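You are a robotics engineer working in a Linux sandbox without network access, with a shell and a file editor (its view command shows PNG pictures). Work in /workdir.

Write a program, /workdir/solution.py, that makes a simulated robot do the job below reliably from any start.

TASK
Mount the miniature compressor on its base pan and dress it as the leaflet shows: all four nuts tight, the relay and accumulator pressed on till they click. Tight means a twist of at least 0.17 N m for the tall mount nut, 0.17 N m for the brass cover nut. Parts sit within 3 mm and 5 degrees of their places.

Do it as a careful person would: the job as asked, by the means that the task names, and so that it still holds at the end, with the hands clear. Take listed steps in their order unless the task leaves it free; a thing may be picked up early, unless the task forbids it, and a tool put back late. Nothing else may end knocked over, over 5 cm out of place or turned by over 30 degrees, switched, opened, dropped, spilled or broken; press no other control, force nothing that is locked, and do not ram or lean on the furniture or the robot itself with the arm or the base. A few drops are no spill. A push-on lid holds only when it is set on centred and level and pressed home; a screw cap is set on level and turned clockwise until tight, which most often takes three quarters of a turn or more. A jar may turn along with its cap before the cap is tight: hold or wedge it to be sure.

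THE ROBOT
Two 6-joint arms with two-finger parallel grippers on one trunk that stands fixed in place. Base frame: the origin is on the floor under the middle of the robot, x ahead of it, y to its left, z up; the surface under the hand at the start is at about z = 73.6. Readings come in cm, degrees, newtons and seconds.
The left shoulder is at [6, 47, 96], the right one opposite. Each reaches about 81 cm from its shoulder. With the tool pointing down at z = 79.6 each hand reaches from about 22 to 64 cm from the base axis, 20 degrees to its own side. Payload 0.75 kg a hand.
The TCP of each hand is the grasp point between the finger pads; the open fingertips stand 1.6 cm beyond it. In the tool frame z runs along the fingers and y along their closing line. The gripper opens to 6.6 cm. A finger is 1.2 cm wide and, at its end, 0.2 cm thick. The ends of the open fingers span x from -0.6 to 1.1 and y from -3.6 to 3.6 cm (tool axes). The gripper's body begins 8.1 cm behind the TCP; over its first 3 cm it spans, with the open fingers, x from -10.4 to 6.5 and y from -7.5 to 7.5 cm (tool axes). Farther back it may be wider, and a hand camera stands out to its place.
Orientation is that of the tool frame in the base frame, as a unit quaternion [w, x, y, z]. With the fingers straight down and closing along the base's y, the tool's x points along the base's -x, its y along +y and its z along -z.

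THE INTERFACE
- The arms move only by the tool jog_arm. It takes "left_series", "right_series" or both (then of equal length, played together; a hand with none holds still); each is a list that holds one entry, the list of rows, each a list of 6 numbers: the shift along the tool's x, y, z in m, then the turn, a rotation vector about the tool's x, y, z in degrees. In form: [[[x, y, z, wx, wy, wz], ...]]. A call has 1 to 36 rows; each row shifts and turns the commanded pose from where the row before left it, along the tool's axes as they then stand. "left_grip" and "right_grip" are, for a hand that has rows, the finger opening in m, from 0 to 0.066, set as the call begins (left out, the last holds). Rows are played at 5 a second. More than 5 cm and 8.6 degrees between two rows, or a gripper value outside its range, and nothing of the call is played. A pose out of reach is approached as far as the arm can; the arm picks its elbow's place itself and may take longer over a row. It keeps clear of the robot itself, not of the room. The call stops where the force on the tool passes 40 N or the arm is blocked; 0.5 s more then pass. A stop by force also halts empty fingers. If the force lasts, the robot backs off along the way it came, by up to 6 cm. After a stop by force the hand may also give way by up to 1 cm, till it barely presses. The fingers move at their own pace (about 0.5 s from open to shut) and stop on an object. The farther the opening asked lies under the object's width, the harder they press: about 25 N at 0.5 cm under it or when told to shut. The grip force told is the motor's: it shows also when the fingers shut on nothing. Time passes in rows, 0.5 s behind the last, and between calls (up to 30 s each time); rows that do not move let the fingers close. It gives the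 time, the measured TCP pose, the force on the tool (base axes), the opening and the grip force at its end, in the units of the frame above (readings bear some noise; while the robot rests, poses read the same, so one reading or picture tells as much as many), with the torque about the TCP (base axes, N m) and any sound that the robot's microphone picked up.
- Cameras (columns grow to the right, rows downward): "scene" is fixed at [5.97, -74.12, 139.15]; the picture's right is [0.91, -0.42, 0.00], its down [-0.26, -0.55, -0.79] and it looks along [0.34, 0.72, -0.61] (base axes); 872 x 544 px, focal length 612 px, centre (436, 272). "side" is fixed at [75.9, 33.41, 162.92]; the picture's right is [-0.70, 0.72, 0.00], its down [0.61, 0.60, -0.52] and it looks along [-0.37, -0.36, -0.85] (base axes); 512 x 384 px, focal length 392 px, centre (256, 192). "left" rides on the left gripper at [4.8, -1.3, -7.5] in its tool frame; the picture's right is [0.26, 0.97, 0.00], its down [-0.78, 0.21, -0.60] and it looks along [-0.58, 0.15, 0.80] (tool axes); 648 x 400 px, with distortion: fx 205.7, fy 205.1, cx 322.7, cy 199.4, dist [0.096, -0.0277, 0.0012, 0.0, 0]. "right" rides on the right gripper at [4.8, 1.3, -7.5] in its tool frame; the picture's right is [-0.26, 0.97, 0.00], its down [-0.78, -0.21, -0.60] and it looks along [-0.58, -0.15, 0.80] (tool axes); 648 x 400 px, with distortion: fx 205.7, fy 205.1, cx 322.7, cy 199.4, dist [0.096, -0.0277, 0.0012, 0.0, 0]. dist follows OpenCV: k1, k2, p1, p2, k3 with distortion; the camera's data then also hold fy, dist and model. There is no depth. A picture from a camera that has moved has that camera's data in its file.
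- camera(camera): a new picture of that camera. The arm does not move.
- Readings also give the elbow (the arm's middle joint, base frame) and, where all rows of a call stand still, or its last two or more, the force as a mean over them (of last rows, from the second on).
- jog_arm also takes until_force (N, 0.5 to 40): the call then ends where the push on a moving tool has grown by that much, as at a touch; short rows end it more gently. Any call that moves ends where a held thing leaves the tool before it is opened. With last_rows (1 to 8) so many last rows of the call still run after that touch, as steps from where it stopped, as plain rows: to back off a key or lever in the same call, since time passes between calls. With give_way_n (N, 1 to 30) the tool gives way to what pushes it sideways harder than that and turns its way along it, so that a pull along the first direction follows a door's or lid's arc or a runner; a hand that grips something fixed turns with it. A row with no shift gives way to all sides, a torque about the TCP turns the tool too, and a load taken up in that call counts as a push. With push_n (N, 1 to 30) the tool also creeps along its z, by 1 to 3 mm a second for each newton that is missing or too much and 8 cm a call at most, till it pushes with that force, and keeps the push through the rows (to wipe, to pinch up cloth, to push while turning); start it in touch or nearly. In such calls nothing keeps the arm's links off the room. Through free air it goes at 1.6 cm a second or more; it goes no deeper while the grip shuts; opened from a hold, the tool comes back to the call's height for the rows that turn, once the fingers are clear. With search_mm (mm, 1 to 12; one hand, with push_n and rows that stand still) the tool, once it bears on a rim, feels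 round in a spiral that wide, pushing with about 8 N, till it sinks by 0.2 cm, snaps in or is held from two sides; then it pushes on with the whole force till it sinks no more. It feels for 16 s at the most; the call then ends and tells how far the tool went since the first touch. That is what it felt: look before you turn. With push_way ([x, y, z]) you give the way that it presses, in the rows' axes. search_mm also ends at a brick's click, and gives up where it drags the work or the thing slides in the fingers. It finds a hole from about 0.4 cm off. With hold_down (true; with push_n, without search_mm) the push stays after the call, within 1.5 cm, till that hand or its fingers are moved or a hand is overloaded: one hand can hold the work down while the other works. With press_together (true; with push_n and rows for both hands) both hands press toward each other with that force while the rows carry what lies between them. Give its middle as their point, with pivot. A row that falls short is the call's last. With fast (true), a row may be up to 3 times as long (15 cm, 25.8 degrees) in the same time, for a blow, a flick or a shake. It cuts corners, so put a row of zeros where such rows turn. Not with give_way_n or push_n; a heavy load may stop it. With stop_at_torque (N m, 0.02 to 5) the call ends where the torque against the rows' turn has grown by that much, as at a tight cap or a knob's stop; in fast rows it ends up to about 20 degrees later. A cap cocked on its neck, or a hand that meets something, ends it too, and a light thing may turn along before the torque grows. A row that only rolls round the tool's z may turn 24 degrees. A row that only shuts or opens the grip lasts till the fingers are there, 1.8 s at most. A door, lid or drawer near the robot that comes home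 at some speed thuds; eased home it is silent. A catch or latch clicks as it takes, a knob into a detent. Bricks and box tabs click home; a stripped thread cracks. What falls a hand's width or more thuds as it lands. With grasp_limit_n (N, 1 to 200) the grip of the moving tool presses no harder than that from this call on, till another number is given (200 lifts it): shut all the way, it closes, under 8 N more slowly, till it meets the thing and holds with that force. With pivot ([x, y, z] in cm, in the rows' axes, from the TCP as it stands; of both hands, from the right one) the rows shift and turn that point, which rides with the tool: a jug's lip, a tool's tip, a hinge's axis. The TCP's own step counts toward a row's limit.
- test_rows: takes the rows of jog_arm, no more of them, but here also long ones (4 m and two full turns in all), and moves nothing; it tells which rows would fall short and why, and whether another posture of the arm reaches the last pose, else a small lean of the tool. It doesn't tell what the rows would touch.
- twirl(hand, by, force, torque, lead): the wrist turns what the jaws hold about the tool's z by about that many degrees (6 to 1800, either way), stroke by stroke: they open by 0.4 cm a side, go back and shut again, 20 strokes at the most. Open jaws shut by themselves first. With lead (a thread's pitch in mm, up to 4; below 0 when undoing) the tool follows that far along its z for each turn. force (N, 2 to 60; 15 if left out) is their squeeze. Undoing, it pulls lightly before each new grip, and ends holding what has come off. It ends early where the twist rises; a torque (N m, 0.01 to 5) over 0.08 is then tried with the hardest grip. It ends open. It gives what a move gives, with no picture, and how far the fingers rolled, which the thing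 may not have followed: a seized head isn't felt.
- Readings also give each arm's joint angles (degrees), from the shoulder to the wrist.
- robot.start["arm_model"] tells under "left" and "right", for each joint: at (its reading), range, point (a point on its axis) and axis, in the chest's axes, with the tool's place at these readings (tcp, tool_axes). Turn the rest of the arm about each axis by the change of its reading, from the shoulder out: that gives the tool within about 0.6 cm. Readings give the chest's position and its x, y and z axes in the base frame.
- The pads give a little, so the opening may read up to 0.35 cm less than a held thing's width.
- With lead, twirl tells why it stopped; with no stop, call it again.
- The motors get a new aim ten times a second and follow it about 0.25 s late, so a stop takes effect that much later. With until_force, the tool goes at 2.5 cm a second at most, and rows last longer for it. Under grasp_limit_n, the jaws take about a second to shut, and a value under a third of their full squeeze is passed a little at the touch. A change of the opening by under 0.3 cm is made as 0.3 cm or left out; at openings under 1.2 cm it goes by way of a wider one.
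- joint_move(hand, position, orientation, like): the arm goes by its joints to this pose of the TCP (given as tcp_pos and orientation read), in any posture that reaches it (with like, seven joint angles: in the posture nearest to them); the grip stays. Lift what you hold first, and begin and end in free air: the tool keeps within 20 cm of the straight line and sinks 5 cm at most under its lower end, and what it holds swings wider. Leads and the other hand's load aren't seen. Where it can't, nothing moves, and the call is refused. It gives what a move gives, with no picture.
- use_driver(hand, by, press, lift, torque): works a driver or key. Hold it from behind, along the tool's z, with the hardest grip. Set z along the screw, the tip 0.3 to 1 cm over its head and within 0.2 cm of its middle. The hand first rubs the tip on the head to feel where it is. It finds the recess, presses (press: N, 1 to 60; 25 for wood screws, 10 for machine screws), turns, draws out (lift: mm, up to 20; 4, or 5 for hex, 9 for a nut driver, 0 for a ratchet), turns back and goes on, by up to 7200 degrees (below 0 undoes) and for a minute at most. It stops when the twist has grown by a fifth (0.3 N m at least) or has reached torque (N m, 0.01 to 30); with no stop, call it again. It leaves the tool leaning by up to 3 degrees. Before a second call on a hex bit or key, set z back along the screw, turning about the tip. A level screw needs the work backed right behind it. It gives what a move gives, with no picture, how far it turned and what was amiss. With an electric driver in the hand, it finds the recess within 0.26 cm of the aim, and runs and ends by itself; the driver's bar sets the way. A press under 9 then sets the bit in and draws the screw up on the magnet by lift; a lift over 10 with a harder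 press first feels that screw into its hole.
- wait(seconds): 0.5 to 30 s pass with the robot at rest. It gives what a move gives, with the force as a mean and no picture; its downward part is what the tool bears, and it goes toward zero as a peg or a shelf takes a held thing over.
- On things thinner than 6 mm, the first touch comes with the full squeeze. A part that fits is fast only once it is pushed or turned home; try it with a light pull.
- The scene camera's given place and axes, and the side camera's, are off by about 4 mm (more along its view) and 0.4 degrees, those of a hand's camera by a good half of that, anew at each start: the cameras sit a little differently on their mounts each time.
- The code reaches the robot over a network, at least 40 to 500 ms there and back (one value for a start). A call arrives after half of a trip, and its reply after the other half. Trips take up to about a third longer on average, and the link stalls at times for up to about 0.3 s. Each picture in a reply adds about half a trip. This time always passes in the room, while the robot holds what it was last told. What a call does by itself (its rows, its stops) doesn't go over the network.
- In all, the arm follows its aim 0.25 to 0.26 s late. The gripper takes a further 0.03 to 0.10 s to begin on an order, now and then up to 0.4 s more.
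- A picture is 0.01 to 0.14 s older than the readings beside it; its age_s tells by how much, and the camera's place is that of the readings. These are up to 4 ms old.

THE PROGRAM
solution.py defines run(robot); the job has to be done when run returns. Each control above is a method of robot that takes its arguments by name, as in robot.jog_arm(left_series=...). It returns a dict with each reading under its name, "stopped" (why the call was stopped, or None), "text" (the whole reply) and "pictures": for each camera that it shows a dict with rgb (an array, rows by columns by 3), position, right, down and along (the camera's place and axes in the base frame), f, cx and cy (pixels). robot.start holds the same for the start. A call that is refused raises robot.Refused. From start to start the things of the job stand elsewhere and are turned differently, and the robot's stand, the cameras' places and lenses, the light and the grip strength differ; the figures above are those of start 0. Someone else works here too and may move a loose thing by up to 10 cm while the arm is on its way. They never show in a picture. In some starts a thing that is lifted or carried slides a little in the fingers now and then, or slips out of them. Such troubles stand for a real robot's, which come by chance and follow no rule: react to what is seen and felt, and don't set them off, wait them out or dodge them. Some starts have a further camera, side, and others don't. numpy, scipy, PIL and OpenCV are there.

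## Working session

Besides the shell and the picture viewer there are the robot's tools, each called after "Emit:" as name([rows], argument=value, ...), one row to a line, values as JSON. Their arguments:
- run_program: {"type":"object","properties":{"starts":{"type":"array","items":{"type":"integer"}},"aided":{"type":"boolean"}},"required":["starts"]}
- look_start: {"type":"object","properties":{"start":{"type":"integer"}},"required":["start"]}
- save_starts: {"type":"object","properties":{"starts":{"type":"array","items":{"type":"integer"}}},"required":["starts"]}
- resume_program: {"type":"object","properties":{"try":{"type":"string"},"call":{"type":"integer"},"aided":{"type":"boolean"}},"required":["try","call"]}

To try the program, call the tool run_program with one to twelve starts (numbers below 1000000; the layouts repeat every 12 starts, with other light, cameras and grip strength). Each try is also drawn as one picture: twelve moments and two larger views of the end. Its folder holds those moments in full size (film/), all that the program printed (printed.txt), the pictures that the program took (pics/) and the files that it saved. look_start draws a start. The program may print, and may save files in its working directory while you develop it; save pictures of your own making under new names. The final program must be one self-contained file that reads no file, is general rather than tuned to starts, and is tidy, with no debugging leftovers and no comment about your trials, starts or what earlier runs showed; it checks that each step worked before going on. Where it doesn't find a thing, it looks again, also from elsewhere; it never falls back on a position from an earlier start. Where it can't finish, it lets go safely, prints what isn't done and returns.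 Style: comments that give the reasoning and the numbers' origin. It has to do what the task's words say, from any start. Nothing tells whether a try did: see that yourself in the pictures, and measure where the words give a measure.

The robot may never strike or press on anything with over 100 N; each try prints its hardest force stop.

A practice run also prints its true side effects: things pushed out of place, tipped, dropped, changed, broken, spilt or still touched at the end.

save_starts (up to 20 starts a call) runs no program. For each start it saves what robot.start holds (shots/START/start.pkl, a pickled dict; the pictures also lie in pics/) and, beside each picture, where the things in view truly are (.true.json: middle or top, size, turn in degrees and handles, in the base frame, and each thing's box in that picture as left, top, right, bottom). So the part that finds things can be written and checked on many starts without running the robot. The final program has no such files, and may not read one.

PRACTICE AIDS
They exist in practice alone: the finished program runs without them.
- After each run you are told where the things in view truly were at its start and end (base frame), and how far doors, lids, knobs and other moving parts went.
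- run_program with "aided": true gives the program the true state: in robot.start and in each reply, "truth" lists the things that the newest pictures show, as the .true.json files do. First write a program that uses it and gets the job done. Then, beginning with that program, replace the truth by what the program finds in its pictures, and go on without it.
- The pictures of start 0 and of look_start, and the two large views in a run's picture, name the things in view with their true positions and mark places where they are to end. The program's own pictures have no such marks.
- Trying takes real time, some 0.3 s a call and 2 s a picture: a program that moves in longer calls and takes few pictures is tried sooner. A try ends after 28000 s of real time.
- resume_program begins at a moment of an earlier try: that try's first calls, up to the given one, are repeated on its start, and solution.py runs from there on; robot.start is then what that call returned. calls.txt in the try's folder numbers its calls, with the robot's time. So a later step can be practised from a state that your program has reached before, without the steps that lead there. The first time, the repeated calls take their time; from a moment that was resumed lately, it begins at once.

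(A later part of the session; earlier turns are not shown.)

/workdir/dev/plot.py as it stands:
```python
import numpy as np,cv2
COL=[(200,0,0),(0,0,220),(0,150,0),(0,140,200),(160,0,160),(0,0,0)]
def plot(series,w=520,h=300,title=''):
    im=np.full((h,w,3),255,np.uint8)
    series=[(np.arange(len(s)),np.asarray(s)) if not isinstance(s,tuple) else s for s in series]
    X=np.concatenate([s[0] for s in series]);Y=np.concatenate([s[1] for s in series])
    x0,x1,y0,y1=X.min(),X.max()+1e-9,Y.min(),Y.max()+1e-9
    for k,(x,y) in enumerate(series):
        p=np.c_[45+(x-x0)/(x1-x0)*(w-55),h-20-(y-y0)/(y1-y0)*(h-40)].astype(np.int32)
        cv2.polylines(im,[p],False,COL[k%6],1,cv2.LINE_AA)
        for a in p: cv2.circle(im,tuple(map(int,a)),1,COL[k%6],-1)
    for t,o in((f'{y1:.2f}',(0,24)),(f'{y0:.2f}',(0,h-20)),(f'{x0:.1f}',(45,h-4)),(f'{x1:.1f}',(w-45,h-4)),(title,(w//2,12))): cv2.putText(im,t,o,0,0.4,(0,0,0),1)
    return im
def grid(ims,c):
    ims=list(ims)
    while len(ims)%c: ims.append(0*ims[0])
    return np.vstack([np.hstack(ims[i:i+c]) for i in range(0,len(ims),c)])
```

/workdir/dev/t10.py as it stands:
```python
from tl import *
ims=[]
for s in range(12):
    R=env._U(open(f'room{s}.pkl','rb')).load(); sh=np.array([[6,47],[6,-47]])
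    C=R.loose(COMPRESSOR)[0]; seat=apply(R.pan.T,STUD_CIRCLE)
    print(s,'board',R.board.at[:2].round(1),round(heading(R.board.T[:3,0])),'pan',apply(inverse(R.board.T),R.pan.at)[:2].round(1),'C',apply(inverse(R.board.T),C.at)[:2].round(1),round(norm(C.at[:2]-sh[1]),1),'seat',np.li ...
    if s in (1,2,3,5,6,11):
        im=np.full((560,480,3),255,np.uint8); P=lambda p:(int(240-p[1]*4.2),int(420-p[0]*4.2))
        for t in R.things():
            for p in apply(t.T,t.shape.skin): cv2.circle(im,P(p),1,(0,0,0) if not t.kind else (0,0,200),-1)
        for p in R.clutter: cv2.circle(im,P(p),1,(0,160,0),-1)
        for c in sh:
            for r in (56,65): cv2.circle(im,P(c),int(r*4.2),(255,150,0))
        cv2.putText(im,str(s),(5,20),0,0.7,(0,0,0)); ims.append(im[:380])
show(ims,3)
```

```bash
cd /workdir/dev && cat tl.py env.py devlib.py && sed -i "s/^    C=R.loose/    for p in R.parts: p.parent=None\n    C=R.loose/" t10.py && python3 t10.py
```

```text
from env import *
import lay,env
NAMES={'mount nut':TALL_NUT,'rubber mount':MOUNT,'bush':BUSH,'relay':RELAY,'brass':BRASS_NUT,'protector':PROTECTOR,'terminal':COVER,'miniature':COMPRESSOR,'accum':ACCUMULATOR}
def case(s):
    arms,V,D=load_views(f'../runs/009_start{s}/views.pkl')
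    R=Room(); B,P=pickle.load(open(f'bp{s}.pkl','rb')); R.board=Thing(BOARD,B); R.pan=Thing(PAN,P)
    S=list(lay.things(s).values())
    b=[t for t in S if 'board' in t['name']]; p=[t for t in S if 'base pan' in t['name']]
    Rz=rot_z(heading(B[:3,0]))
    TB=pose(Rz,b[0]['centre'][:2]+[b[0]['foot_top_z'][0]+.9]) if b else pose(Rz,p[0]['centre'][:2]+[p[0]['foot_top_z'][0]])@pose(None,[-3.9,-1.5,0])
    T=[(k,apply(B@inverse(TB),t['handles'][0][:2]+[t['foot_top_z'][0]] if k is COMPRESSOR else t['centre']),t['tilt']) for t in S for n,k in NAMES.items() if n in t['name']]
    return arms,V,D['spots'],R,T
import glob as _g, json
for _f in sorted(_g.glob('/workdir/src/*.py'))+['/workdir/dev/devlib.py']: exec(compile(open(_f).read(),_f,'exec'))
from plot import plot, grid
import glob
def show(ims,c=None,name='a'):
    cv2.imwrite(f'/workdir/v/{name}.png', grid(ims,c) if c else ims)
def view_from(J,path,opening):
    j=json.load(open('/workdir/runs/'+path+'.json')); j['rgb']=cv2.imread('/workdir/runs/'+path+'.png')[...,::-1]
    a=J.arms['right' in path]; a.opening=opening
    u,_,vt=np.linalg.svd(np.column_stack([j["right"],j["down"],j["along"]]))
    return View(a,j,pose(u@vt,j['position']))
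import pickle, time, os, sys
np.set_printoptions(suppress=True, precision=2, linewidth=200)
def dump_views(views, name='views.pkl', **extra):
    out = []
    for v in views:
        out.append(dict(hand=v.arm.hand, told=v.told, opening=v.opening, png=cv2.imencode('.png', v.rgb)[1], focal=v.focal, centre=v.centre, dist=v.dist, mount=v.arm.mount, errors=v.arm.errors))
    pickle.dump(dict(views=out, **extra), open(name, 'wb'))
def load_views(name):
    D = pickle.load(open(name, 'rb')); arms = {}; views = []
    for d in D['views']:
        h = d['hand']
        if h not in arms:
            a = arms[h] = Arm.__new__(Arm); a.hand = h; a.chain = Chain(h, [6, -47 * MIRROR[h], 96]); a.mount = d['mount']; a.set_errors(d['errors'])
        arms[h].opening = d['opening']
        views.append(View(arms[h], dict(rgb=cv2.imdecode(d['png'], 1), f=d['focal'][0], fy=d['focal'][1], cx=d['centre'][0] + .5, cy=d['centre'][1] + .5, dist=d['dist']), d['told']))
    return [arms[h] for h in HANDS if h in arms], views, D
LOG = None
def log(*a):
    s = ' '.join(f'{x:.2f}' if isinstance(x, (float, np.floating)) else str(x) for x in a)
    if LOG: LOG.write(s + '\n'); LOG.flush()
    else: print(s)
def overlay(fit, size=240, radius=None, centre=None, raw=False):
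    ims=[]
    c = fit.T[:3,3] if centre is None else apply(fit.T, centre)
    radius = radius or 1.3*np.linalg.norm(np.vstack([s.corners for s in fit.shape.solids]), axis=1).max()
    for s in fit.sights:
        v=s.view; d=c-v.eye; z=unit(d); x=unit(np.cross(z,UP+[1e-3,0,0])); y=np.cross(z,x)
        a=np.linspace(-radius,radius,size); X,Y=np.meshgrid(a,a)
        im=cv2.remap(v.rgb,v.project(c+X[...,None]*x+Y[...,None]*y).astype(np.float32),None,cv2.INTER_CUBIC)[...,::-1]
        im=(255*(im/255.)**0.75).astype(np.uint8).copy()
        o=Outline(s,fit.shape,fit.T)
        if o.count and not raw:
            g,cl=o.nearest_edges(0.02); r=o.points-v.eye; r=r/(r@z)[:,None]*norm(d)
            for p,ok in zip(r,(cl>0.3)&(abs(g)<0.02+0.7*o.pixel)):
                cv2.circle(im,(int((p@x/radius+1)/2*(size-1)*16),int((p@y/radius+1)/2*(size-1)*16)),14,(0,255,0) if ok else (255,0,255),-1,cv2.LINE_AA,4)
        ims.append(im)
    return ims
class Logged:
    """Wraps the robot: counts and logs calls."""
    def __init__(self, robot, n=0): self._r=robot; self.start=robot.start; self.Refused=robot.Refused; self.n=n; self.last=robot.start
    def __getstate__(self): return dict(n=self.n)
    def __setstate__(self, s): self.n=s['n']
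    def __getattr__(self, name):
        if name.startswith('_'): raise AttributeError(name)
        def call(**kw):
            try: r=getattr(self._r,name)(**kw)
            except self._r.Refused as e: log('   REFUSED',name,str(e)[:300]); raise
            self.n+=1
            if name!='camera':
                self.last=r
                hs=[kw['hand']] if 'hand' in kw else [h for h in HANDS if h+'_series' in kw]
                extra=[l for l in r['text'].split('\n') if l and not l.startswith(('left_','right_','clock','chest'))]
                for h in hs: log('     #',self.n,name,h[0],len(kw.get(h+'_series',[[]])[0]),{k:v for k,v in kw.items() if k not in(h+'_series','hand','position','orientation','like')} or '',r['clock'],r[h+'_tcp_pos'],'F',r[h+'_force'],'w',r[h+'_gripper_width'],r[h+'_grip_force'],r['stopped'] or '',' | '.join(extra)[:400])
            return r
        return call
SNAPS=[0]
def snap(fit):
    SNAPS[0]+=1; os.makedirs('snap',exist_ok=True)
    big=fit.shape is COMPRESSOR.shape
    ims=overlay(fit,360 if big or fit.shape is PAN else 200,10 if big else None,[0,0,4] if big else None)
    if ims: cv2.imwrite(f'snap/{SNAPS[0]:03d}.jpg',np.hstack(ims[:4]))
    return f'snap{SNAPS[0]}'
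class _P(pickle.Pickler):
    def persistent_id(self,o):
        if isinstance(o,type) and globals().get(o.__name__) is o: return o.__name__
        if type(o) is Kind: return next(k for k,v in globals().items() if v is o)
        if type(o) is Shape: return next((k if v is o else k+'.shape' for k,v in globals().items() if v is o or (type(v) is Kind and v.shape is o)),None)
class _U(pickle.Unpickler):
    def persistent_load(self,k): return eval(k)
def checkpoint(job,name):
    _P(open(f'ck_{job.robot.n}.pkl','wb')).dump(job); log('CHECKPOINT',name,job.robot.n,'cpu',time.process_time())
def restore(path,robot=None):
    job=_U(open(path,'rb')).load()
    if robot: job.robot.__init__(robot,job.robot.n)
    return job
TNAMES={'tall nut':'mount nut','rubber mount':'rubber mount','red bush':'bush','relay':'relay','brass nut':'brass','protector':'protector','cover':'terminal','compressor':'miniature','accumulator':'accum','base pan':'base pan'}
def truth(J,kind,p):
    t=[t for t in getattr(J.robot,'last',{}).get('truth',[]) if TNAMES[kind.name] in t['name']]
    if not t: return ''
    t=min(t,key=lambda t:norm(np.array(t['centre'])-p)); return f"TRUE {t['handles'][0] if 'handles' in t else t['centre']} y{t['yaw']:.0f} t{t['tilt']}"
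KEEP=True
def keep(J,part,views):
    if KEEP:
        import io
        b=io.BytesIO(); _P(b).dump((J.room,part)); os.makedirs('close',exist_ok=True); dump_views(views,f'close/{SNAPS[0]:03d}.pkl',room=b.getvalue(),truth=J.robot.last.get('truth'))
    return ''
0 board [44.4 -4.1] 2 pan [3.9 1.5] C [  3.9 -24.4] 47.1 seat [65.6 59.6]
1 board [56.9 -1.9] 11 pan [3.9 1.5] C [  3.9 -24.5] 63.1 seat [72.3 70.5]
2 board [54.5 -8. ] 7 pan [3.9 1.6] C [  4.2 -25.6] 57.5 seat [75.  64.7]
3 board [52.6 -8.4] 7 pan [3.9 1.6] C [ 11.8 -30.1] 62.7 seat [73.9 63. ]
4 board [ 47.3 -15.1] -13 pan [3.9 1.5] C [  3.9 -24.5] 40.1 seat [76.7 54.1]
5 board [55.2 -1.5] 11 pan [3.9 1.5] C [  3.9 -24.5] 61.7 seat [70.7 69.5]
6 board [ 46.  -11.2] -5 pan [3.9 1.6] C [  3.9 -24.4] 43.4 seat [72.4 55.8]
7 board [ 46.4 -14.7] -15 pan [3.9 1.6] C [  0.5 -25.6] 35.3 seat [75.9 53.6]
8 board [46.5 -4.3] -7 pan [3.9 1.5] C [  3.9 -24.5] 45.0 seat [67.4 60.7]
9 board [43.1  2.3] 8 pan [3.9 1.5] C [  5.1 -25.6] 52.1 seat [59.7 63.8]
10 board [45.9 -6.4] -12 pan [3.9 1.5] C [  5.2 -18.5] 46.3 seat [68.9 58.5]
11 board [60.4  0.3] 14 pan [4.  1.6] C [  3.1 -30.8] 67.4 seat [73.4 74.8]
```

View /workdir/start0/pics/000_scene.png

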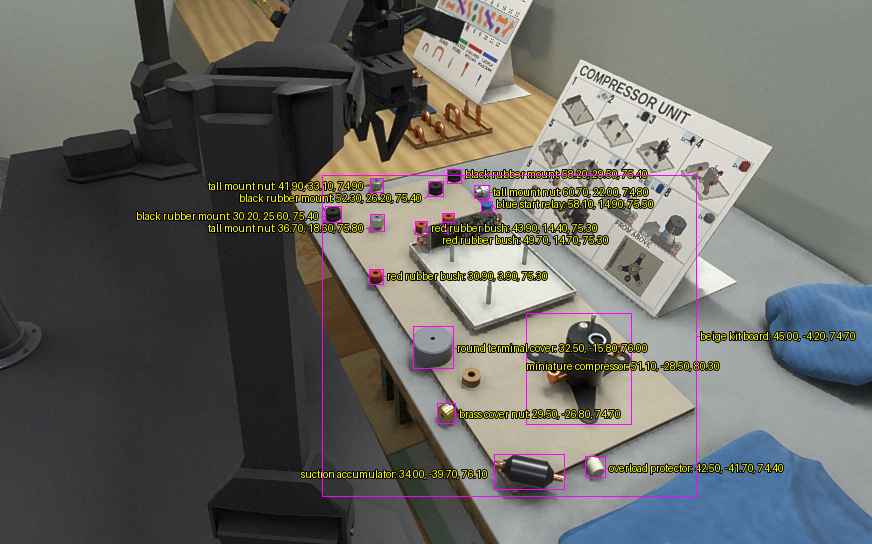

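View /workdir/v/a.png

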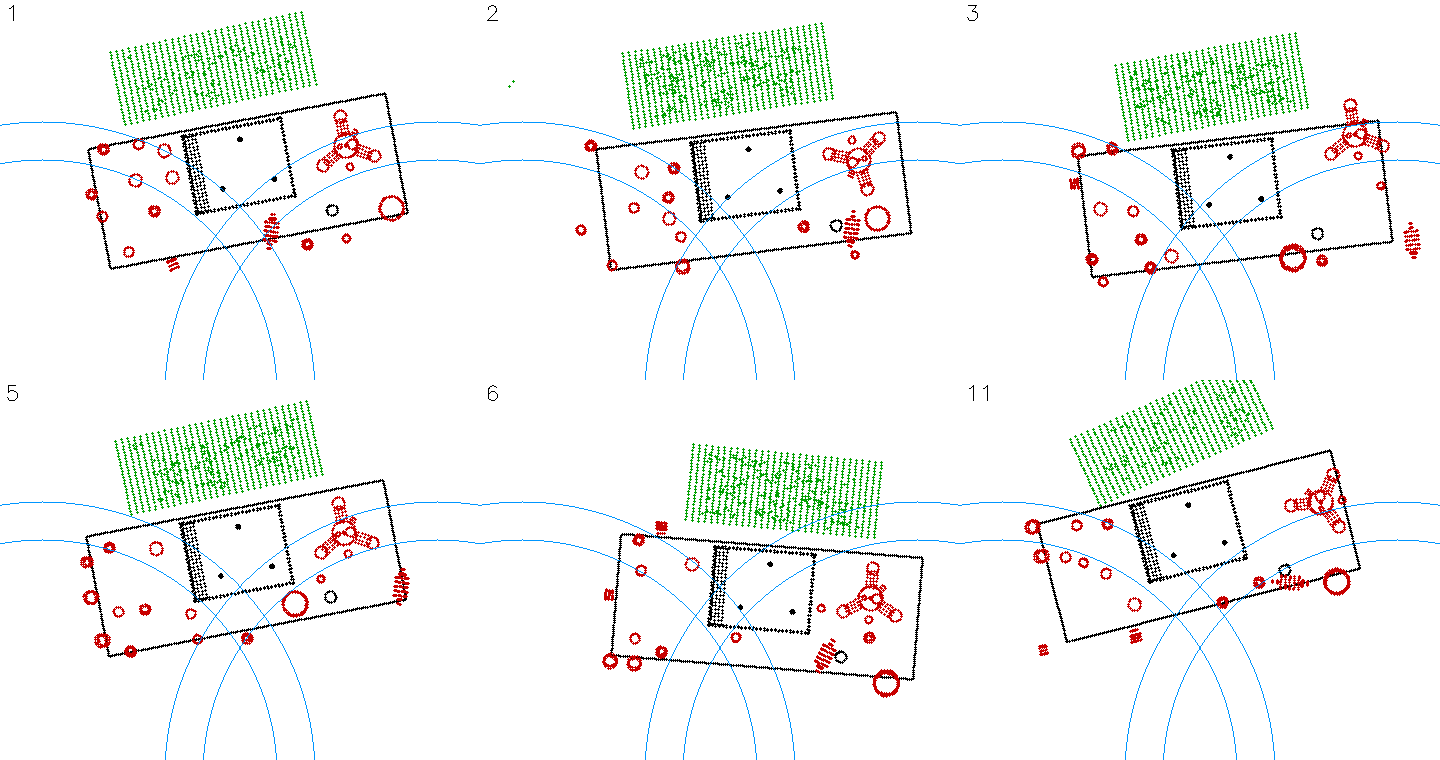

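```bash
cd /workdir && cat sm lg lq; ./sm 029; cat src/65_finding.py
```

```text
#!/bin/bash
# sm RUN: troubles per start
for d in /workdir/runs/$1_start*; do echo "== $(basename $d) $(grep -c MOUNTED $d/log.txt) mounted, $(grep -c WATCHDOG $d/log.txt) wd, $(grep -c '^LEG' $d/log.txt) legs"; /workdir/lg $(basename $d) | awk '/^# /{n=$2} /TROUBLE|trouble over|REFUSED|stuck|confirm|Error/{print n, $0} /^# .*(passed its limit|blocked|thud|crack|out of reach)/{print}' | cut -c1-${W:-200}; done
#!/bin/bash
# lg RUN [from] [to]: the log without clutter
sed -e 's/[a-z]* joints allow[^]]*\]//' -e 's/^     #/#/' -e 's/jog_arm/j/' -e 's/\(\.[0-9][0-9][0-9]\)[0-9]*/\1/g' -e 's/  */ /g' /workdir/runs/$1/log.txt | awk -v a=${2:-0} -v b=${3:-99999} '/^# /{n=$2} n>=a&&n<=b'
#!/bin/bash
# lq RUN from to : log without plain moves
/workdir/lg "$@" | grep -v "^# .* j . [0-9]* [0-9.]* \[.*[0-9] *$" | grep -v "^# .*_grip': 0.066} .*[0-9] *$" | grep -v "^# .* j . 4 {'[a-z]*_grip': [0-9.]*} .*[0-9] *$" | grep -v WATCHDOG | grep -v "^# .*joint_move.*[0-9] *$" | cut -c1-${W:-190}
== 029_start0 5 mounted, 5 wd, 10 legs
458 TROUBLE the right hand does not get to its grip
474 TROUBLE the right hand does not get to its grip
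490 TROUBLE the right hand does not get to its grip
== 029_start10 9 mounted, 4 wd, 14 legs
483  stuck [-0.02 -0.04 0.86] [-2.2 0.1 6. ] TRUE [40.4, -9.3, 86.2] y-154 t0
556  stuck [0.03 0.01 0.3 ] [-0.4 -0.6 6.8] TRUE [45.2, -11.8, 88.0] y-8 t0
623  stuck [ 0.16 -0.02 0.68] [-0.4 -0.7 10.1] TRUE [46.0, -8.9, 88.4] y75 t0
643  confirm [0.01 0.01 0.34] 2.76 0.47 40.08 snap70
697  stuck [0.06 0.08 0.51] [0.6 1.3 7.3] TRUE [45.6, -10.3, 88.8] y63 t1
== 029_start3 3 mounted, 3 wd, 7 legs
# 360 j r 22 726.10 [65.73, -36.67, 83.32] F [-9.3, -2.3, -6.1] w 5.70 32.70 stopped in row 7 (right hand): the force on the tool passed its limit at 40 N (the readings are from after the stop); the c
365  trouble over the seat the right hand was stopped on its way
365 TROUBLE the right hand was stopped on its way
# 367 j r 17 737.30 [62.97, -36.09, 80.54] F [-8.0, -1.9, -3.8] w 5.70 33.20 stopped in row 6 (right hand): the arm was blocked; the commanded pose is now the measured one | stops so far: 2, the harde
# 370 j r 8 742.90 [62.23, -36.21, 82.66] F [1.5, 0.7, -5.1] w 5.70 32.70 stopped in row 8 (right hand): the arm was blocked; the commanded pose is now the measured one | stops so far: 3, the hardest 
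371 TROUBLE the right hand was stopped on its way
# 457 j r 18 939.60 [57.53, -33.88, 84.15] F [1.6, 0.5, -4.6] w 5.73 32.60 stopped in row 5 (right hand): the arm was blocked; the commanded pose is now the measured one | stops so far: 4, the hardest
461  trouble over the seat the right hand was stopped on its way
461 TROUBLE the right hand was stopped on its way
== 029_start4 9 mounted, 1 wd, 13 legs
422  stuck [0.03 0. 0.83] [-4.5 -6. 7. ] TRUE [43.4, -15.3, 85.7] y107 t0
== 029_start6 0 mounted, 0 wd, 2 legs
179 TROUBLE the fingers cannot get at the rubber mount
187 TROUBLE the fingers cannot get at the rubber mount
195 TROUBLE the fingers cannot get at the rubber mount
== 029_start7 9 mounted, 3 wd, 11 legs
360  stuck [-0.05 -0.03 0.26] [1.5 1.2 6. ] TRUE [48.7, -16.4, 87.6] y-81 t1
== 029_start8 4 mounted, 1 wd, 9 legs
483 TROUBLE the accumulator cannot be pressed from above
492 TROUBLE the accumulator cannot be pressed from above
501 TROUBLE the accumulator cannot be pressed from above
== 029_start9 9 mounted, 2 wd, 13 legs
395  stuck [0.01 0.01 0.82] [-2.2 0.4 7. ] TRUE [32.5, -4.6, 86.0] y133 t1
478  stuck [-0.13 0.13 0.66] [ 2.1 -3.3 8.7] TRUE [37.3, -2.5, 88.2] y59 t0
# ---------------------------------------------------------------------------------------------
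# Finding the kit in calibrated views.
# ---------------------------------------------------------------------------------------------

def plane_grid(T, half_x, half_y, step):
    """Points in the xy plane of T, as an array with x along its rows and y along its columns."""
    x, y = np.meshgrid(np.arange(-half_x, half_x + step / 2, step), np.arange(-half_y, half_y + step / 2, step))
    return apply(T, np.dstack([x, y, 0 * x]))


def seen_colours(view, points):
    """The colours that a view has at a grid of points; NaN where it does not show them."""
    uv = view.project(points).astype(np.float32)
    shown = cv2.remap(view.free_mask(), uv, None, cv2.INTER_NEAREST)
    return np.where(shown[..., None], view.colours(uv), np.float32("nan"))


def middle_layer(layers):
    """The median over the layers that are not NaN."""
    layers = np.sort(layers, axis=0)
    return np.take_along_axis(layers, (~np.isnan(layers)).sum(0, keepdims=True) // 2, axis=0)[0]


def find_rectangle(views, T, half_area, half, yaws):
    """The pose, in the xy plane of T, of a rectangle that stands out in the same way on all its
    sides. The median of all views laid on that plane is a picture from straight above."""
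    step = 0.4
    points = plane_grid(T, *half_area, step)
    picture = np.log(middle_layer([seen_colours(view, points) for view in views]) + 10)
    picture -= 0.7 * picture.mean(2, keepdims=True)    # shadows change brightness more than hue
    size, sides = picture.shape[1::-1], np.round(np.divide(half, step)).astype(int)
    found = []
    for yaw in yaws:
        turn = cv2.getRotationMatrix2D((size[0] / 2, size[1] / 2), yaw, 1)
        turned = cv2.warpAffine(picture, turn, size, borderValue=[math.nan] * 3)
        steps = []
        for axis, along in ((1, 0), (0, 1)):
            slope = cv2.GaussianBlur(np.nan_to_num(np.gradient(turned, axis=axis)), (0, 0), 1)
            slope /= np.linalg.norm(slope, axis=2, keepdims=True) + 0.03
            slope = ndimage.uniform_filter1d(slope, 2 * sides[axis], axis=along, mode="constant")
            steps += [side * np.roll(slope, side * sides[along], axis) for side in (-1, 1)]
        agreeing = (np.array(steps) * unit(sum(steps))).sum(3)
        score = agreeing.mean(0) + agreeing.min(0)
        row, column = np.unravel_index(score.argmax(), score.shape)
        middle = cv2.invertAffineTransform(turn) @ [column, row, 1] * step - half_area
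        found.append((score.max(), T @ pose(rot_z(yaw), [*middle, 0])))
    return max(found, key=lambda option: option[0])[1]


def find_board(views, spots):
    """The kit board. Most spots at table height lie on the kit, about 1.3 cm above the board."""
    heights = spots[(spots[:, 2] > 55) & (spots[:, 2] < 90), 2]
    height = heights[(np.abs(heights - heights[:, None]) < 1.5).sum(0).argmax()] - 1.3
    T = find_rectangle(views, pose(None, [52, 0, height]), (44, 66), BOARD_HALF, np.arange(-36, 37, 1.5))
    sights = [Sight(view, None, None, []) for view in views]
    fits = [Fit(BOARD, shifted(T, rise * UP), sights).search((1.2, 1.2, 0), 0.3).refine([1, 1, 1, 0.3, 0.3, 2], 0.5)
            .refine([1, 1, 1, 0.3, 0.3, 2], 0.25) for rise in (-1.2, -0.3, 0.6)]
    fit = max(fits, key=lambda fit: fit.support)
    log("board", height, fit.T[:3, 3], heading(fit.T[:3, 0]), fit.T[:3, 2] * 57, *[f.support for f in fits])
    if fit.support < 0.4:
        raise Trouble("the kit board was not found")
    return Thing(BOARD, fit.T)


def find_pan(room, views):
    """The base pan, by the nearly square patch of bright floor that its coil leaves free."""
    T = find_rectangle(views, room.board.T @ pose(None, PAN_RIM * UP), (28, 40), (9.2, 10), range(-90, 90, 3))
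    sights = [Sight(view, None, None, []) for view in views]
    fits = [Fit(PAN, T @ pose(rot_z(yaw)) @ pose(None, [0, 1.5, -PAN_RIM]), sights).search((1.2, 1.2, 0), 0.3)
            .refine(SLIDING, 0.4).refine(SLIDING, 0.2) for yaw in (0, 90, 180, 270)]
    fit = max(fits, key=lambda fit: fit.support)
    log("pan", apply(inverse(room.board.T), fit.T[:3, 3]), heading(fit.T[:3, 0]), *[f.support for f in fits])
    if fit.support < 0.4:
        raise Trouble("the base pan was not found")
    return Thing(PAN, fit.T)


def find_blobs(room, views):
    """(place, tint) of whatever differs from its surroundings on all sides, on and round the
    board, the clearest first. A tint is brightness, redness and blueness against the board's."""
    step, layers = 0.3, []
    points = plane_grid(room.board.T, *(BOARD_HALF + 15), step)[:, 30:]    # the table ends 5 cm before the board
    bare = np.abs(room.ground(points) - points[..., 2]) < 0.1
    points[..., 2] = ndimage.gaussian_filter(room.ground(points), 3) + 1.1
    for view in views:
        layer = np.log(seen_colours(view, points) + 8)
        sample = layer[bare & ~np.isnan(layer[..., 0])]
        if len(sample) > 1500:
            layers.append(layer - np.percentile(sample, 60, axis=0).astype(np.float32))
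    red, green, blue = cv2.split(cv2.GaussianBlur(np.nan_to_num(middle_layer(layers)), (0, 0), 0.7))
    tints = np.dstack([(red + green + blue) / 3, red - green, blue - green])
    middles = cv2.medianBlur(tints, 5)
    found = []
    for radii in (range(3, 8), range(6, 14)):
        contrast = np.min([np.max([np.linalg.norm((np.roll(tints, np.round(r * way[:2]).astype(int), (0, 1)) - middles)
                                                  * np.float32([1, 2.5, 2.5]), axis=2) for r in radii], axis=0)
                           for way in ring(1, 0, 12)], axis=0)
        contrast = cv2.GaussianBlur(contrast, (0, 0), radii[0] / 2)
        peaks = np.argwhere((contrast == ndimage.maximum_filter(contrast, 7)) & (contrast > 0.04))
        found += [(contrast[i, j], points[i, j], middles[i, j]) for i, j in peaks]
    blobs = []
    for _, place, tint in sorted(found, key=lambda blob: -blob[0]):
        if all(norm(place - other) > 1.2 for other, _ in blobs):
            blobs.append((place, tint))
    return blobs


# For each kind: how many the kit has, its usual tint, and how far the tint strays with the light.
KIT = {COMPRESSOR: (1, (-1.3, 0.03, 0.04), (1.1, 0.35, 0.2)),
       BUSH: (3, (-0.7, 0.71, -0.09), (0.6, 0.3, 0.2)),
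       RELAY: (1, (-0.5, -0.35, 0.57), (0.6, 0.3, 0.25)),
       BRASS_NUT: (1, (-0.35, 0.08, -0.5), (0.8, 0.2, 0.4)),
       ACCUMULATOR: (1, (-1.2, -0.05, 0.11), (0.8, 0.12, 0.12)),
       MOUNT: (3, (-1.3, -0.04, 0.11), (0.8, 0.12, 0.12)),
       TALL_NUT: (3, (-0.4, -0.05, 0.03), (0.8, 0.1, 0.16)),
       COVER: (1, (-0.6, -0.05, 0.09), (0.9, 0.1, 0.14)),
       PROTECTOR: (1, (-0.1, -0.01, 0.0), (0.6, 0.08, 0.12))}


def rests(room, kind, place, reach, yaw_step):
    """The ways in which a part may rest near a place: on an end, on its side, or tipped over the
    board's edge."""
    board, poses, flips = room.board.T, [], (0,) if kind.rubber else (0, 180)
    around = room.ground(place + ring(reach + 0.3, 0))
    for level in [around.mean()] if np.ptp(around) < 0.4 else [around.min(), around.max()]:
        under = pose(board[:3, :3], [*place[:2], level])
        poses += [under @ pose(rot_x(flip), -kind.foot) for flip in flips]
        poses += [under @ pose(rot_z(yaw) @ rot_y(90), kind.radius * UP) for yaw in range(0, 360, yaw_step)]
    own = apply(inverse(board), place)
    for axis in np.flatnonzero(np.abs(np.abs(own[:2]) - BOARD_HALF - kind.radius / 2) < kind.radius / 2 + reach):
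        tilt = math.asin(BOARD_THICKNESS / (1.45 * kind.radius))
        R = board[:3, :3] @ rot(np.cross(UP, np.eye(3)[axis]) * math.copysign(math.degrees(tilt), own[axis]))
        rise = kind.radius * math.sin(tilt) - kind.foot[2] * math.cos(tilt) - BOARD_THICKNESS - own[2]
        poses += [pose(R @ rot_x(flip), place + rise * UP) for flip in flips]
    return poses


def fit_part(room, kind, place, reach, sights):
    """The best fit of a part, however it rests, within reach of a place."""
    def refined(fits):
        fits = sorted(fits, key=lambda fit: -fit.gain)[:4]
        return max((fit.refine(LOOSE, 0.2) for fit in fits), key=lambda fit: fit.gain)

    best = refined(Fit(kind.shape, T, sights).search((reach, reach, 0), max(0.18, reach / 6))
                   for T in rests(room, kind, place, reach, 24))
    if not kind.rubber:
        best = refined(Fit(kind.shape, best.T @ pose(rot_x(flip)), sights).search((0.1, 0.1, 0.6), 0.1, best.T[:3, :3])
                       for flip in (0, 180))
    return best.refine(LOOSE, 0.15)


def fit_compressor(core):
    """How the compressor is turned: the feet tell it but for thirds of a turn, the socket which."""
    fit = max((Fit(COMPRESSOR.shape, core.T @ pose(rot_z(yaw)), core.sights[:5]).search((0, 0, 0), 0.4)
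               for yaw in range(0, 360, 5)), key=lambda fit: fit.gain)
    return max((Fit(COMPRESSOR.shape, fit.T @ pose(rot_z(yaw)), core.sights).refine([0.3, 0.3, 0.3, 2, 2, 4], 0.3)
                for yaw in (0, 120, 240)), key=lambda fit: fit.gain)


def nearest_sights(room, kind, place, views, part=None):
    """The nearest views that would show a part at a place."""
    sights = room.sights(sorted(views, key=lambda view: norm(view.eye - place))[:13], part, place, 2 * kind.radius + 2)
    return [sight for sight in sights if sight.shows(place + ring(kind.radius, 0.5, 6)).sum() >= 4][:6]


def recognise(room, kind, place, views):
    """The best fit of a kind of part near a blob. A quick search comes first and rules most
    blobs out."""
    sights = nearest_sights(room, kind, place, views)
    reach, shape = 1.3 * kind.radius, CORE if kind is COMPRESSOR else kind.shape
    poses = [T for T in rests(room, kind, place, reach, 72) if T[2, 2] > (0.8 if kind.radius > 2 else -0.5)]
    fit = max((Fit(shape, T, sights[:3]).search((reach, reach, 0), max(0.28, reach / 8)) for T in poses),
              key=lambda fit: fit.gain)
    fit = Fit(shape, fit.T, sights).refine(LOOSE, 0.35)
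    if fit.support < 0.22:
        return fit
    return fit_compressor(fit) if kind is COMPRESSOR else fit_part(room, kind, fit.T[:3, 3], 0.7, sights)


def find_parts(room, views, refuted=()):
    """Add to the room the parts of the kit that it lacks. A clear fit is taken at once, a faint
    one only if no blob gives a better one and a closer look has not yet refuted it."""
    blobs = find_blobs(room, views)
    for kind, (count, usual, stray) in KIT.items():
        faint = []

        def lacking():
            return count - sum(part.kind is kind for part in room.parts)

        def add(fit):
            if lacking() and not room.taken(apply(fit.T, kind.middle), 0.4):
                room.parts.append(Thing(kind.shape, fit.T, kind))
                log("found", kind.name, apply(inverse(room.board.T), fit.T[:3, 3]), angle(fit.T[:3, 2], UP), fit.gain, fit.support, len(fit.sights), "tried", len(faint), max([0.0] + [f.support for f in faint if norm(f.T[:3, 3] - fit.T[:3, 3]) > 2]))

        for place, tint in blobs:
            if lacking() and (np.abs(tint - usual) < stray).all() and not room.taken(place, 0.2):
                fit = recognise(room, kind, place, views)
                if fit.support > 0.5 and fit.gain > 20 and len(fit.sights) >= 4:
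                    add(fit)
                elif len(fit.sights) >= 2:
                    faint.append(fit)
        for fit in sorted(faint, key=lambda fit: -fit.gain):
            if fit.support > (0.15 if refuted else 0.25) and all(norm(fit.T[:3, 3] - place) > 1.5 for place in refuted):
                add(fit)


def find_clutter(room, spots):
    """Points on what stands round the board: clusters of spots, and the whole sheet of the
    leaflet, taken as the plane that holds the most spots behind the board."""
    own = apply(inverse(room.board.T), spots)
    own = own[(own[:, 2] > 0.5) & (np.abs(own) < [70, 80, 45]).all(1) & (np.abs(own[:, :2]) > BOARD_HALF + [5, 8]).any(1)
              & (own[:, 0] > -BOARD_HALF[0])]
    points = [own[spatial.cKDTree(own).query(own, 3)[0][:, 2] < 3]]
    behind, sheet = own[(own[:, 0] > BOARD_HALF[0]) & (np.abs(own[:, 1]) < BOARD_HALF[1])], []
    for a, b, c in np.random.default_rng(0).choice(behind, (200, 3)) if len(behind) else []:
        normal = unit(np.cross(b - a, c - a))
        near = behind[np.abs((behind - a) @ normal) < 0.5]
        if abs(normal[0]) > 0.5 and len(near) > len(sheet):
            sheet = near
    if len(sheet) >= 12:
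        normal = np.linalg.svd(sheet - sheet.mean(0), full_matrices=False)[2][2]
        level = unit(np.cross(UP, normal))
        frame = pose(np.column_stack([level, np.cross(normal, level), normal]), sheet.mean(0))
        low, high = np.percentile(apply(inverse(frame), sheet), [1, 99], axis=0)
        # The print ends up to 4 cm short of the sheet's edges.
        points.append(plane_grid(frame @ pose(None, (low + high) / 2), *((high - low)[:2] / 2 + 4), 1.5).reshape(-1, 3))
        log("leaflet", len(sheet), len(behind), len(points[0]), normal, points[1].min(0), points[1].max(0))
    return apply(room.board.T, np.vstack(points))
```

```bash
cd /workdir && grep -n "refit pan" runs/029_start9/log.txt | head -5; grep -n "^DRAW\|^PAN" runs/02[6-9]_start*/log.txt | cut -c1-220; ls runs/029_start9/pics | head -60 | tr '\n' ' '
```

```text
117:  refit pan [0.04 0.04 0.09] [ 0.13 -0.15  0.02] 0.66 804 snap7
171:  refit pan [-0.07  0.47  0.09] [ 0.03 -0.08  1.39] 0.57 2782 snap8
184:  refit pan [-0.   -0.02 -0.09] [ 0.01 -0.   -0.14] 0.60 939 snap10
201:  refit pan [-0.02  0.01 -0.  ] [0.   0.   0.08] 0.65 123 snap14
270:  refit pan [-0.02  0.   -0.  ] [-0.    0.    0.03] 0.65 113 snap21
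runs/026_start0/log.txt:109:DRAW 0.79 right [-9.35 -3.    2.05] [-0.01  0.   -1.  ] [-6.77 -3.76  0.03]
runs/026_start0/log.txt:167:PAN [-2.74 -2.34  0.04] [-0.06 -0.09  0.01] 1.71
runs/026_start1/log.txt:264:DRAW 4.90 right [-4.6   4.74  3.  ] [ 0.35  0.53 -0.77] [-14.36  12.     0.24]
runs/026_start1/log.txt:316:PAN [3.55 1.68 0.  ] [-0.12  0.12  0.01] -17.08
runs/026_start1/log.txt:317:DRAW 4.95 right [-4.6   4.74  3.  ] [ 0.35  0.53 -0.77] [-14.    11.93   0.2 ]
runs/026_start1/log.txt:367:PAN [3.56 1.69 0.03] [-0.23  0.18 -0.14] -17.10
runs/026_start1/log.txt:368:DRAW 4.95 right [-4.6   4.74  3.  ] [ 0.35  0.53 -0.77] [-14.02  11.9    0.18]
runs/026_start1/log.txt:418:PAN [3.52 1.69 0.03] [-0.25  0.24 -0.05] -17.07
runs/026_start1/log.txt:419:DRAW 4.97 right [-4.6   4.74  3.  ] [ 0.35  0.53 -0.77] [-13.98  11.91   0.18]
runs/026_start1/log.txt:470:PAN [3.31 1.76 0.02] [-0.25  0.26 -0.1 ] -16.88
runs/026_start1/log.txt:473:DRAW 5.00 right [-4.6   4.74  3.  ] [ 0.35  0.53 -0.77] [-13.77  11.87   0.19]
runs/026_start1/log.txt:525:PAN [3.25 1.84 0.02] [-0.26  0.24 -0.11] -16.78
runs/026_start1/log.txt:526:DRAW 4.99 right [-4.6   4.74  3.  ] [ 0.35  0.53 -0.77] [-13.69  11.81   0.18]
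runs/026_start1/log.txt:579:PAN [2.92 2.04 0.02] [-0.27  0.26 -0.15] -16.42
runs/026_start1/log.txt:580:DRAW 5.02 right [-4.6   4.74  3.  ] [ 0.35  0.53 -0.77] [-13.33  11.67   0.18]
runs/026_start1/log.txt:632:PAN [2.71 2.21 0.02] [-0.23  0.25 -0.51] -16.18
runs/026_start1/log.txt:633:DRAW 5.03 right [-4.6   4.74  3.  ] [ 0.36  0.53 -0.77] [-13.12  11.51   0.18]
runs/026_start1/log.txt:686:PAN [1.96 3.12 0.02] [-0.21  0.16 -0.64] -15.01
runs/026_start1/log.txt:689:DRAW 4.76 left [-4.6   4.74  3.  ] [-0.04 -0.34 -0.94] [-12.22  10.74   0.17]
runs/026_start1/log.txt:759:PAN [-10.38  14.88   0.07] [  0.03  -0.08 -16.79] 0.87
runs/026_start9/log.txt:111:DRAW 1.02 right [-9.35 -3.    2.05] [-0.01 -0.   -1.  ] [-10.    -6.97   0.08]
runs/026_start9/log.txt:172:PAN [-6.78 -3.96  0.07] [ 0.03 -0.09 -0.05] 1.45
runs/028_start0/log.txt:49:DRAW right [-9.35 -3.    2.05] [-6.75 -3.78 -0.02] [-2.96 -2.11  0.  ] -0.73 ['red bush', 'cover']
runs/028_start0/log.txt:200:PAN [-2.47 -2.45  0.16] [ 0.03 -0.26 -2.11] 1.83
runs/028_start1/log.txt:49:DRAW left [-4.6   4.74  3.  ] [-13.75  14.19   0.25] [-8.75 16.78 -0.  ] -18.61 ['red bush', 'relay', 'accumulator', 'rubber mount', 'rubber mount', 'rubber mount', 'tall nut']
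runs/028_start1/log.txt:332:PAN [-7.41 15.93 -0.32] [  0.21   0.15 -20.33] -0.29
runs/028_start1/log.txt:333:DRAW left [ 6.2 -1.5  3. ] [-0.96  1.92  0.34] [-8.19 17.7  -0.  ] -17.13 []
runs/028_start1/log.txt:383:PAN [-8.52 17.84  0.06] [  0.14  -0.13 -21.2 ] 1.78
runs/028_start9/log.txt:49:DRAW right [-9.35 -5.    2.05] [-9.02 -6.83  0.09] [-5.66 -4.69 -0.  ] -4.25 ['brass nut', 'protector']
runs/028_start9/log.txt:174:PAN [-5.3  -3.95  0.14] [ 0.04 -0.22 -2.99] 0.58
runs/029_start0/log.txt:49:DRAW right [-9.35 -3.    2.05] [-6.73 -3.8  -0.  ] [-2.97 -2.1   0.  ] -0.67 ['red bush', 'cover']
runs/029_start0/log.txt:165:PAN [-2.63 -2.52  0.09] [-0.05 -0.16 -2.26] 1.99
runs/029_start10/log.txt:49:DRAW right [-9.35 -9.    2.05] [-4.76 -3.6   0.  ] [ 0.04 -3.04 -0.  ] -0.25 ['compressor', 'accumulator', 'protector']
runs/029_start10/log.txt:185:PAN [ 0.59 -2.61  0.12] [ 0.06 -0.14 -0.83] 1.42
runs/029_start3/log.txt:49:DRAW right [-9.35 -1.    2.05] [-10.39  -4.83   0.03] [-6.99 -2.06  0.  ] -0.40 ['cover']
runs/029_start3/log.txt:144:PAN [-7.03 -2.37  0.14] [-0.01 -0.09 -1.77] 1.55
runs/029_start4/log.txt:49:DRAW right [-9.35 -9.    2.05] [-2.18 -1.02  0.01] [ 2.21 -0.23  0.  ] -1.41 ['tall nut']
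runs/029_start4/log.txt:131:PAN [ 2.44 -0.05  0.04] [-0.07 -0.37 -1.14] 2.10
runs/029_start6/log.txt:48:DRAW left [-9.35  5.    2.05] [-5.6   3.84  0.02] [-2.42  4.29  0.  ] -4.47 ['relay', 'rubber mount']
runs/029_start6/log.txt:167:PAN [-1.71  5.02 -0.03] [ 0.13 -0.06 -2.89] 0.16
runs/029_start8/log.txt:49:DRAW right [-9.35 -1.    2.05] [-7.56 -4.56  0.04] [-3.23 -2.7  -0.  ] 8.04 ['brass nut', 'accumulator']
runs/029_start8/log.txt:146:PAN [-2.74 -3.99  0.1 ] [ 0.   -0.06 -0.22] 2.43
runs/029_start9/log.txt:49:DRAW right [-9.35 -5.    2.05] [-9.03 -6.82  0.05] [-5.66 -4.69 -0.  ] -4.23 ['brass nut', 'protector']
runs/029_start9/log.txt:172:PAN [-5.45 -4.12  0.13] [ 0.14 -0.23 -2.65] 0.74
000_left.json 000_left.png 000_right.json 000_right.png 000_scene.json 000_scene.png 000_side.json 000_side.png 005_left.json 005_left.png 007_left.json 007_left.png 010_left.json 010_left.png 012_left.json 012_left.png 015_left.json 015_left.png 017_left.json 017_left.png 020_left.json 020_left.png 022_left.json 022_left.png 025_left.json 025_left.png 027_left.json 027_left.png 033_right.json 033_right.png 035_right.json 035_right.png 038_right.json 038_right.png 040_right.json 040_right.png 043_right.json 043_right.png 045_right.json 045_right.png 048_right.json 048_right.png 050_right.json 050_right.png 053_right.json 053_right.png 055_right.json 055_right.png 061_right.json 061_right.png 063_right.json 063_right.png 066_right.json 066_right.png 070_right.json 070_right.png 077_left.json 077_left.png 086_left.json 086_left.png 
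```

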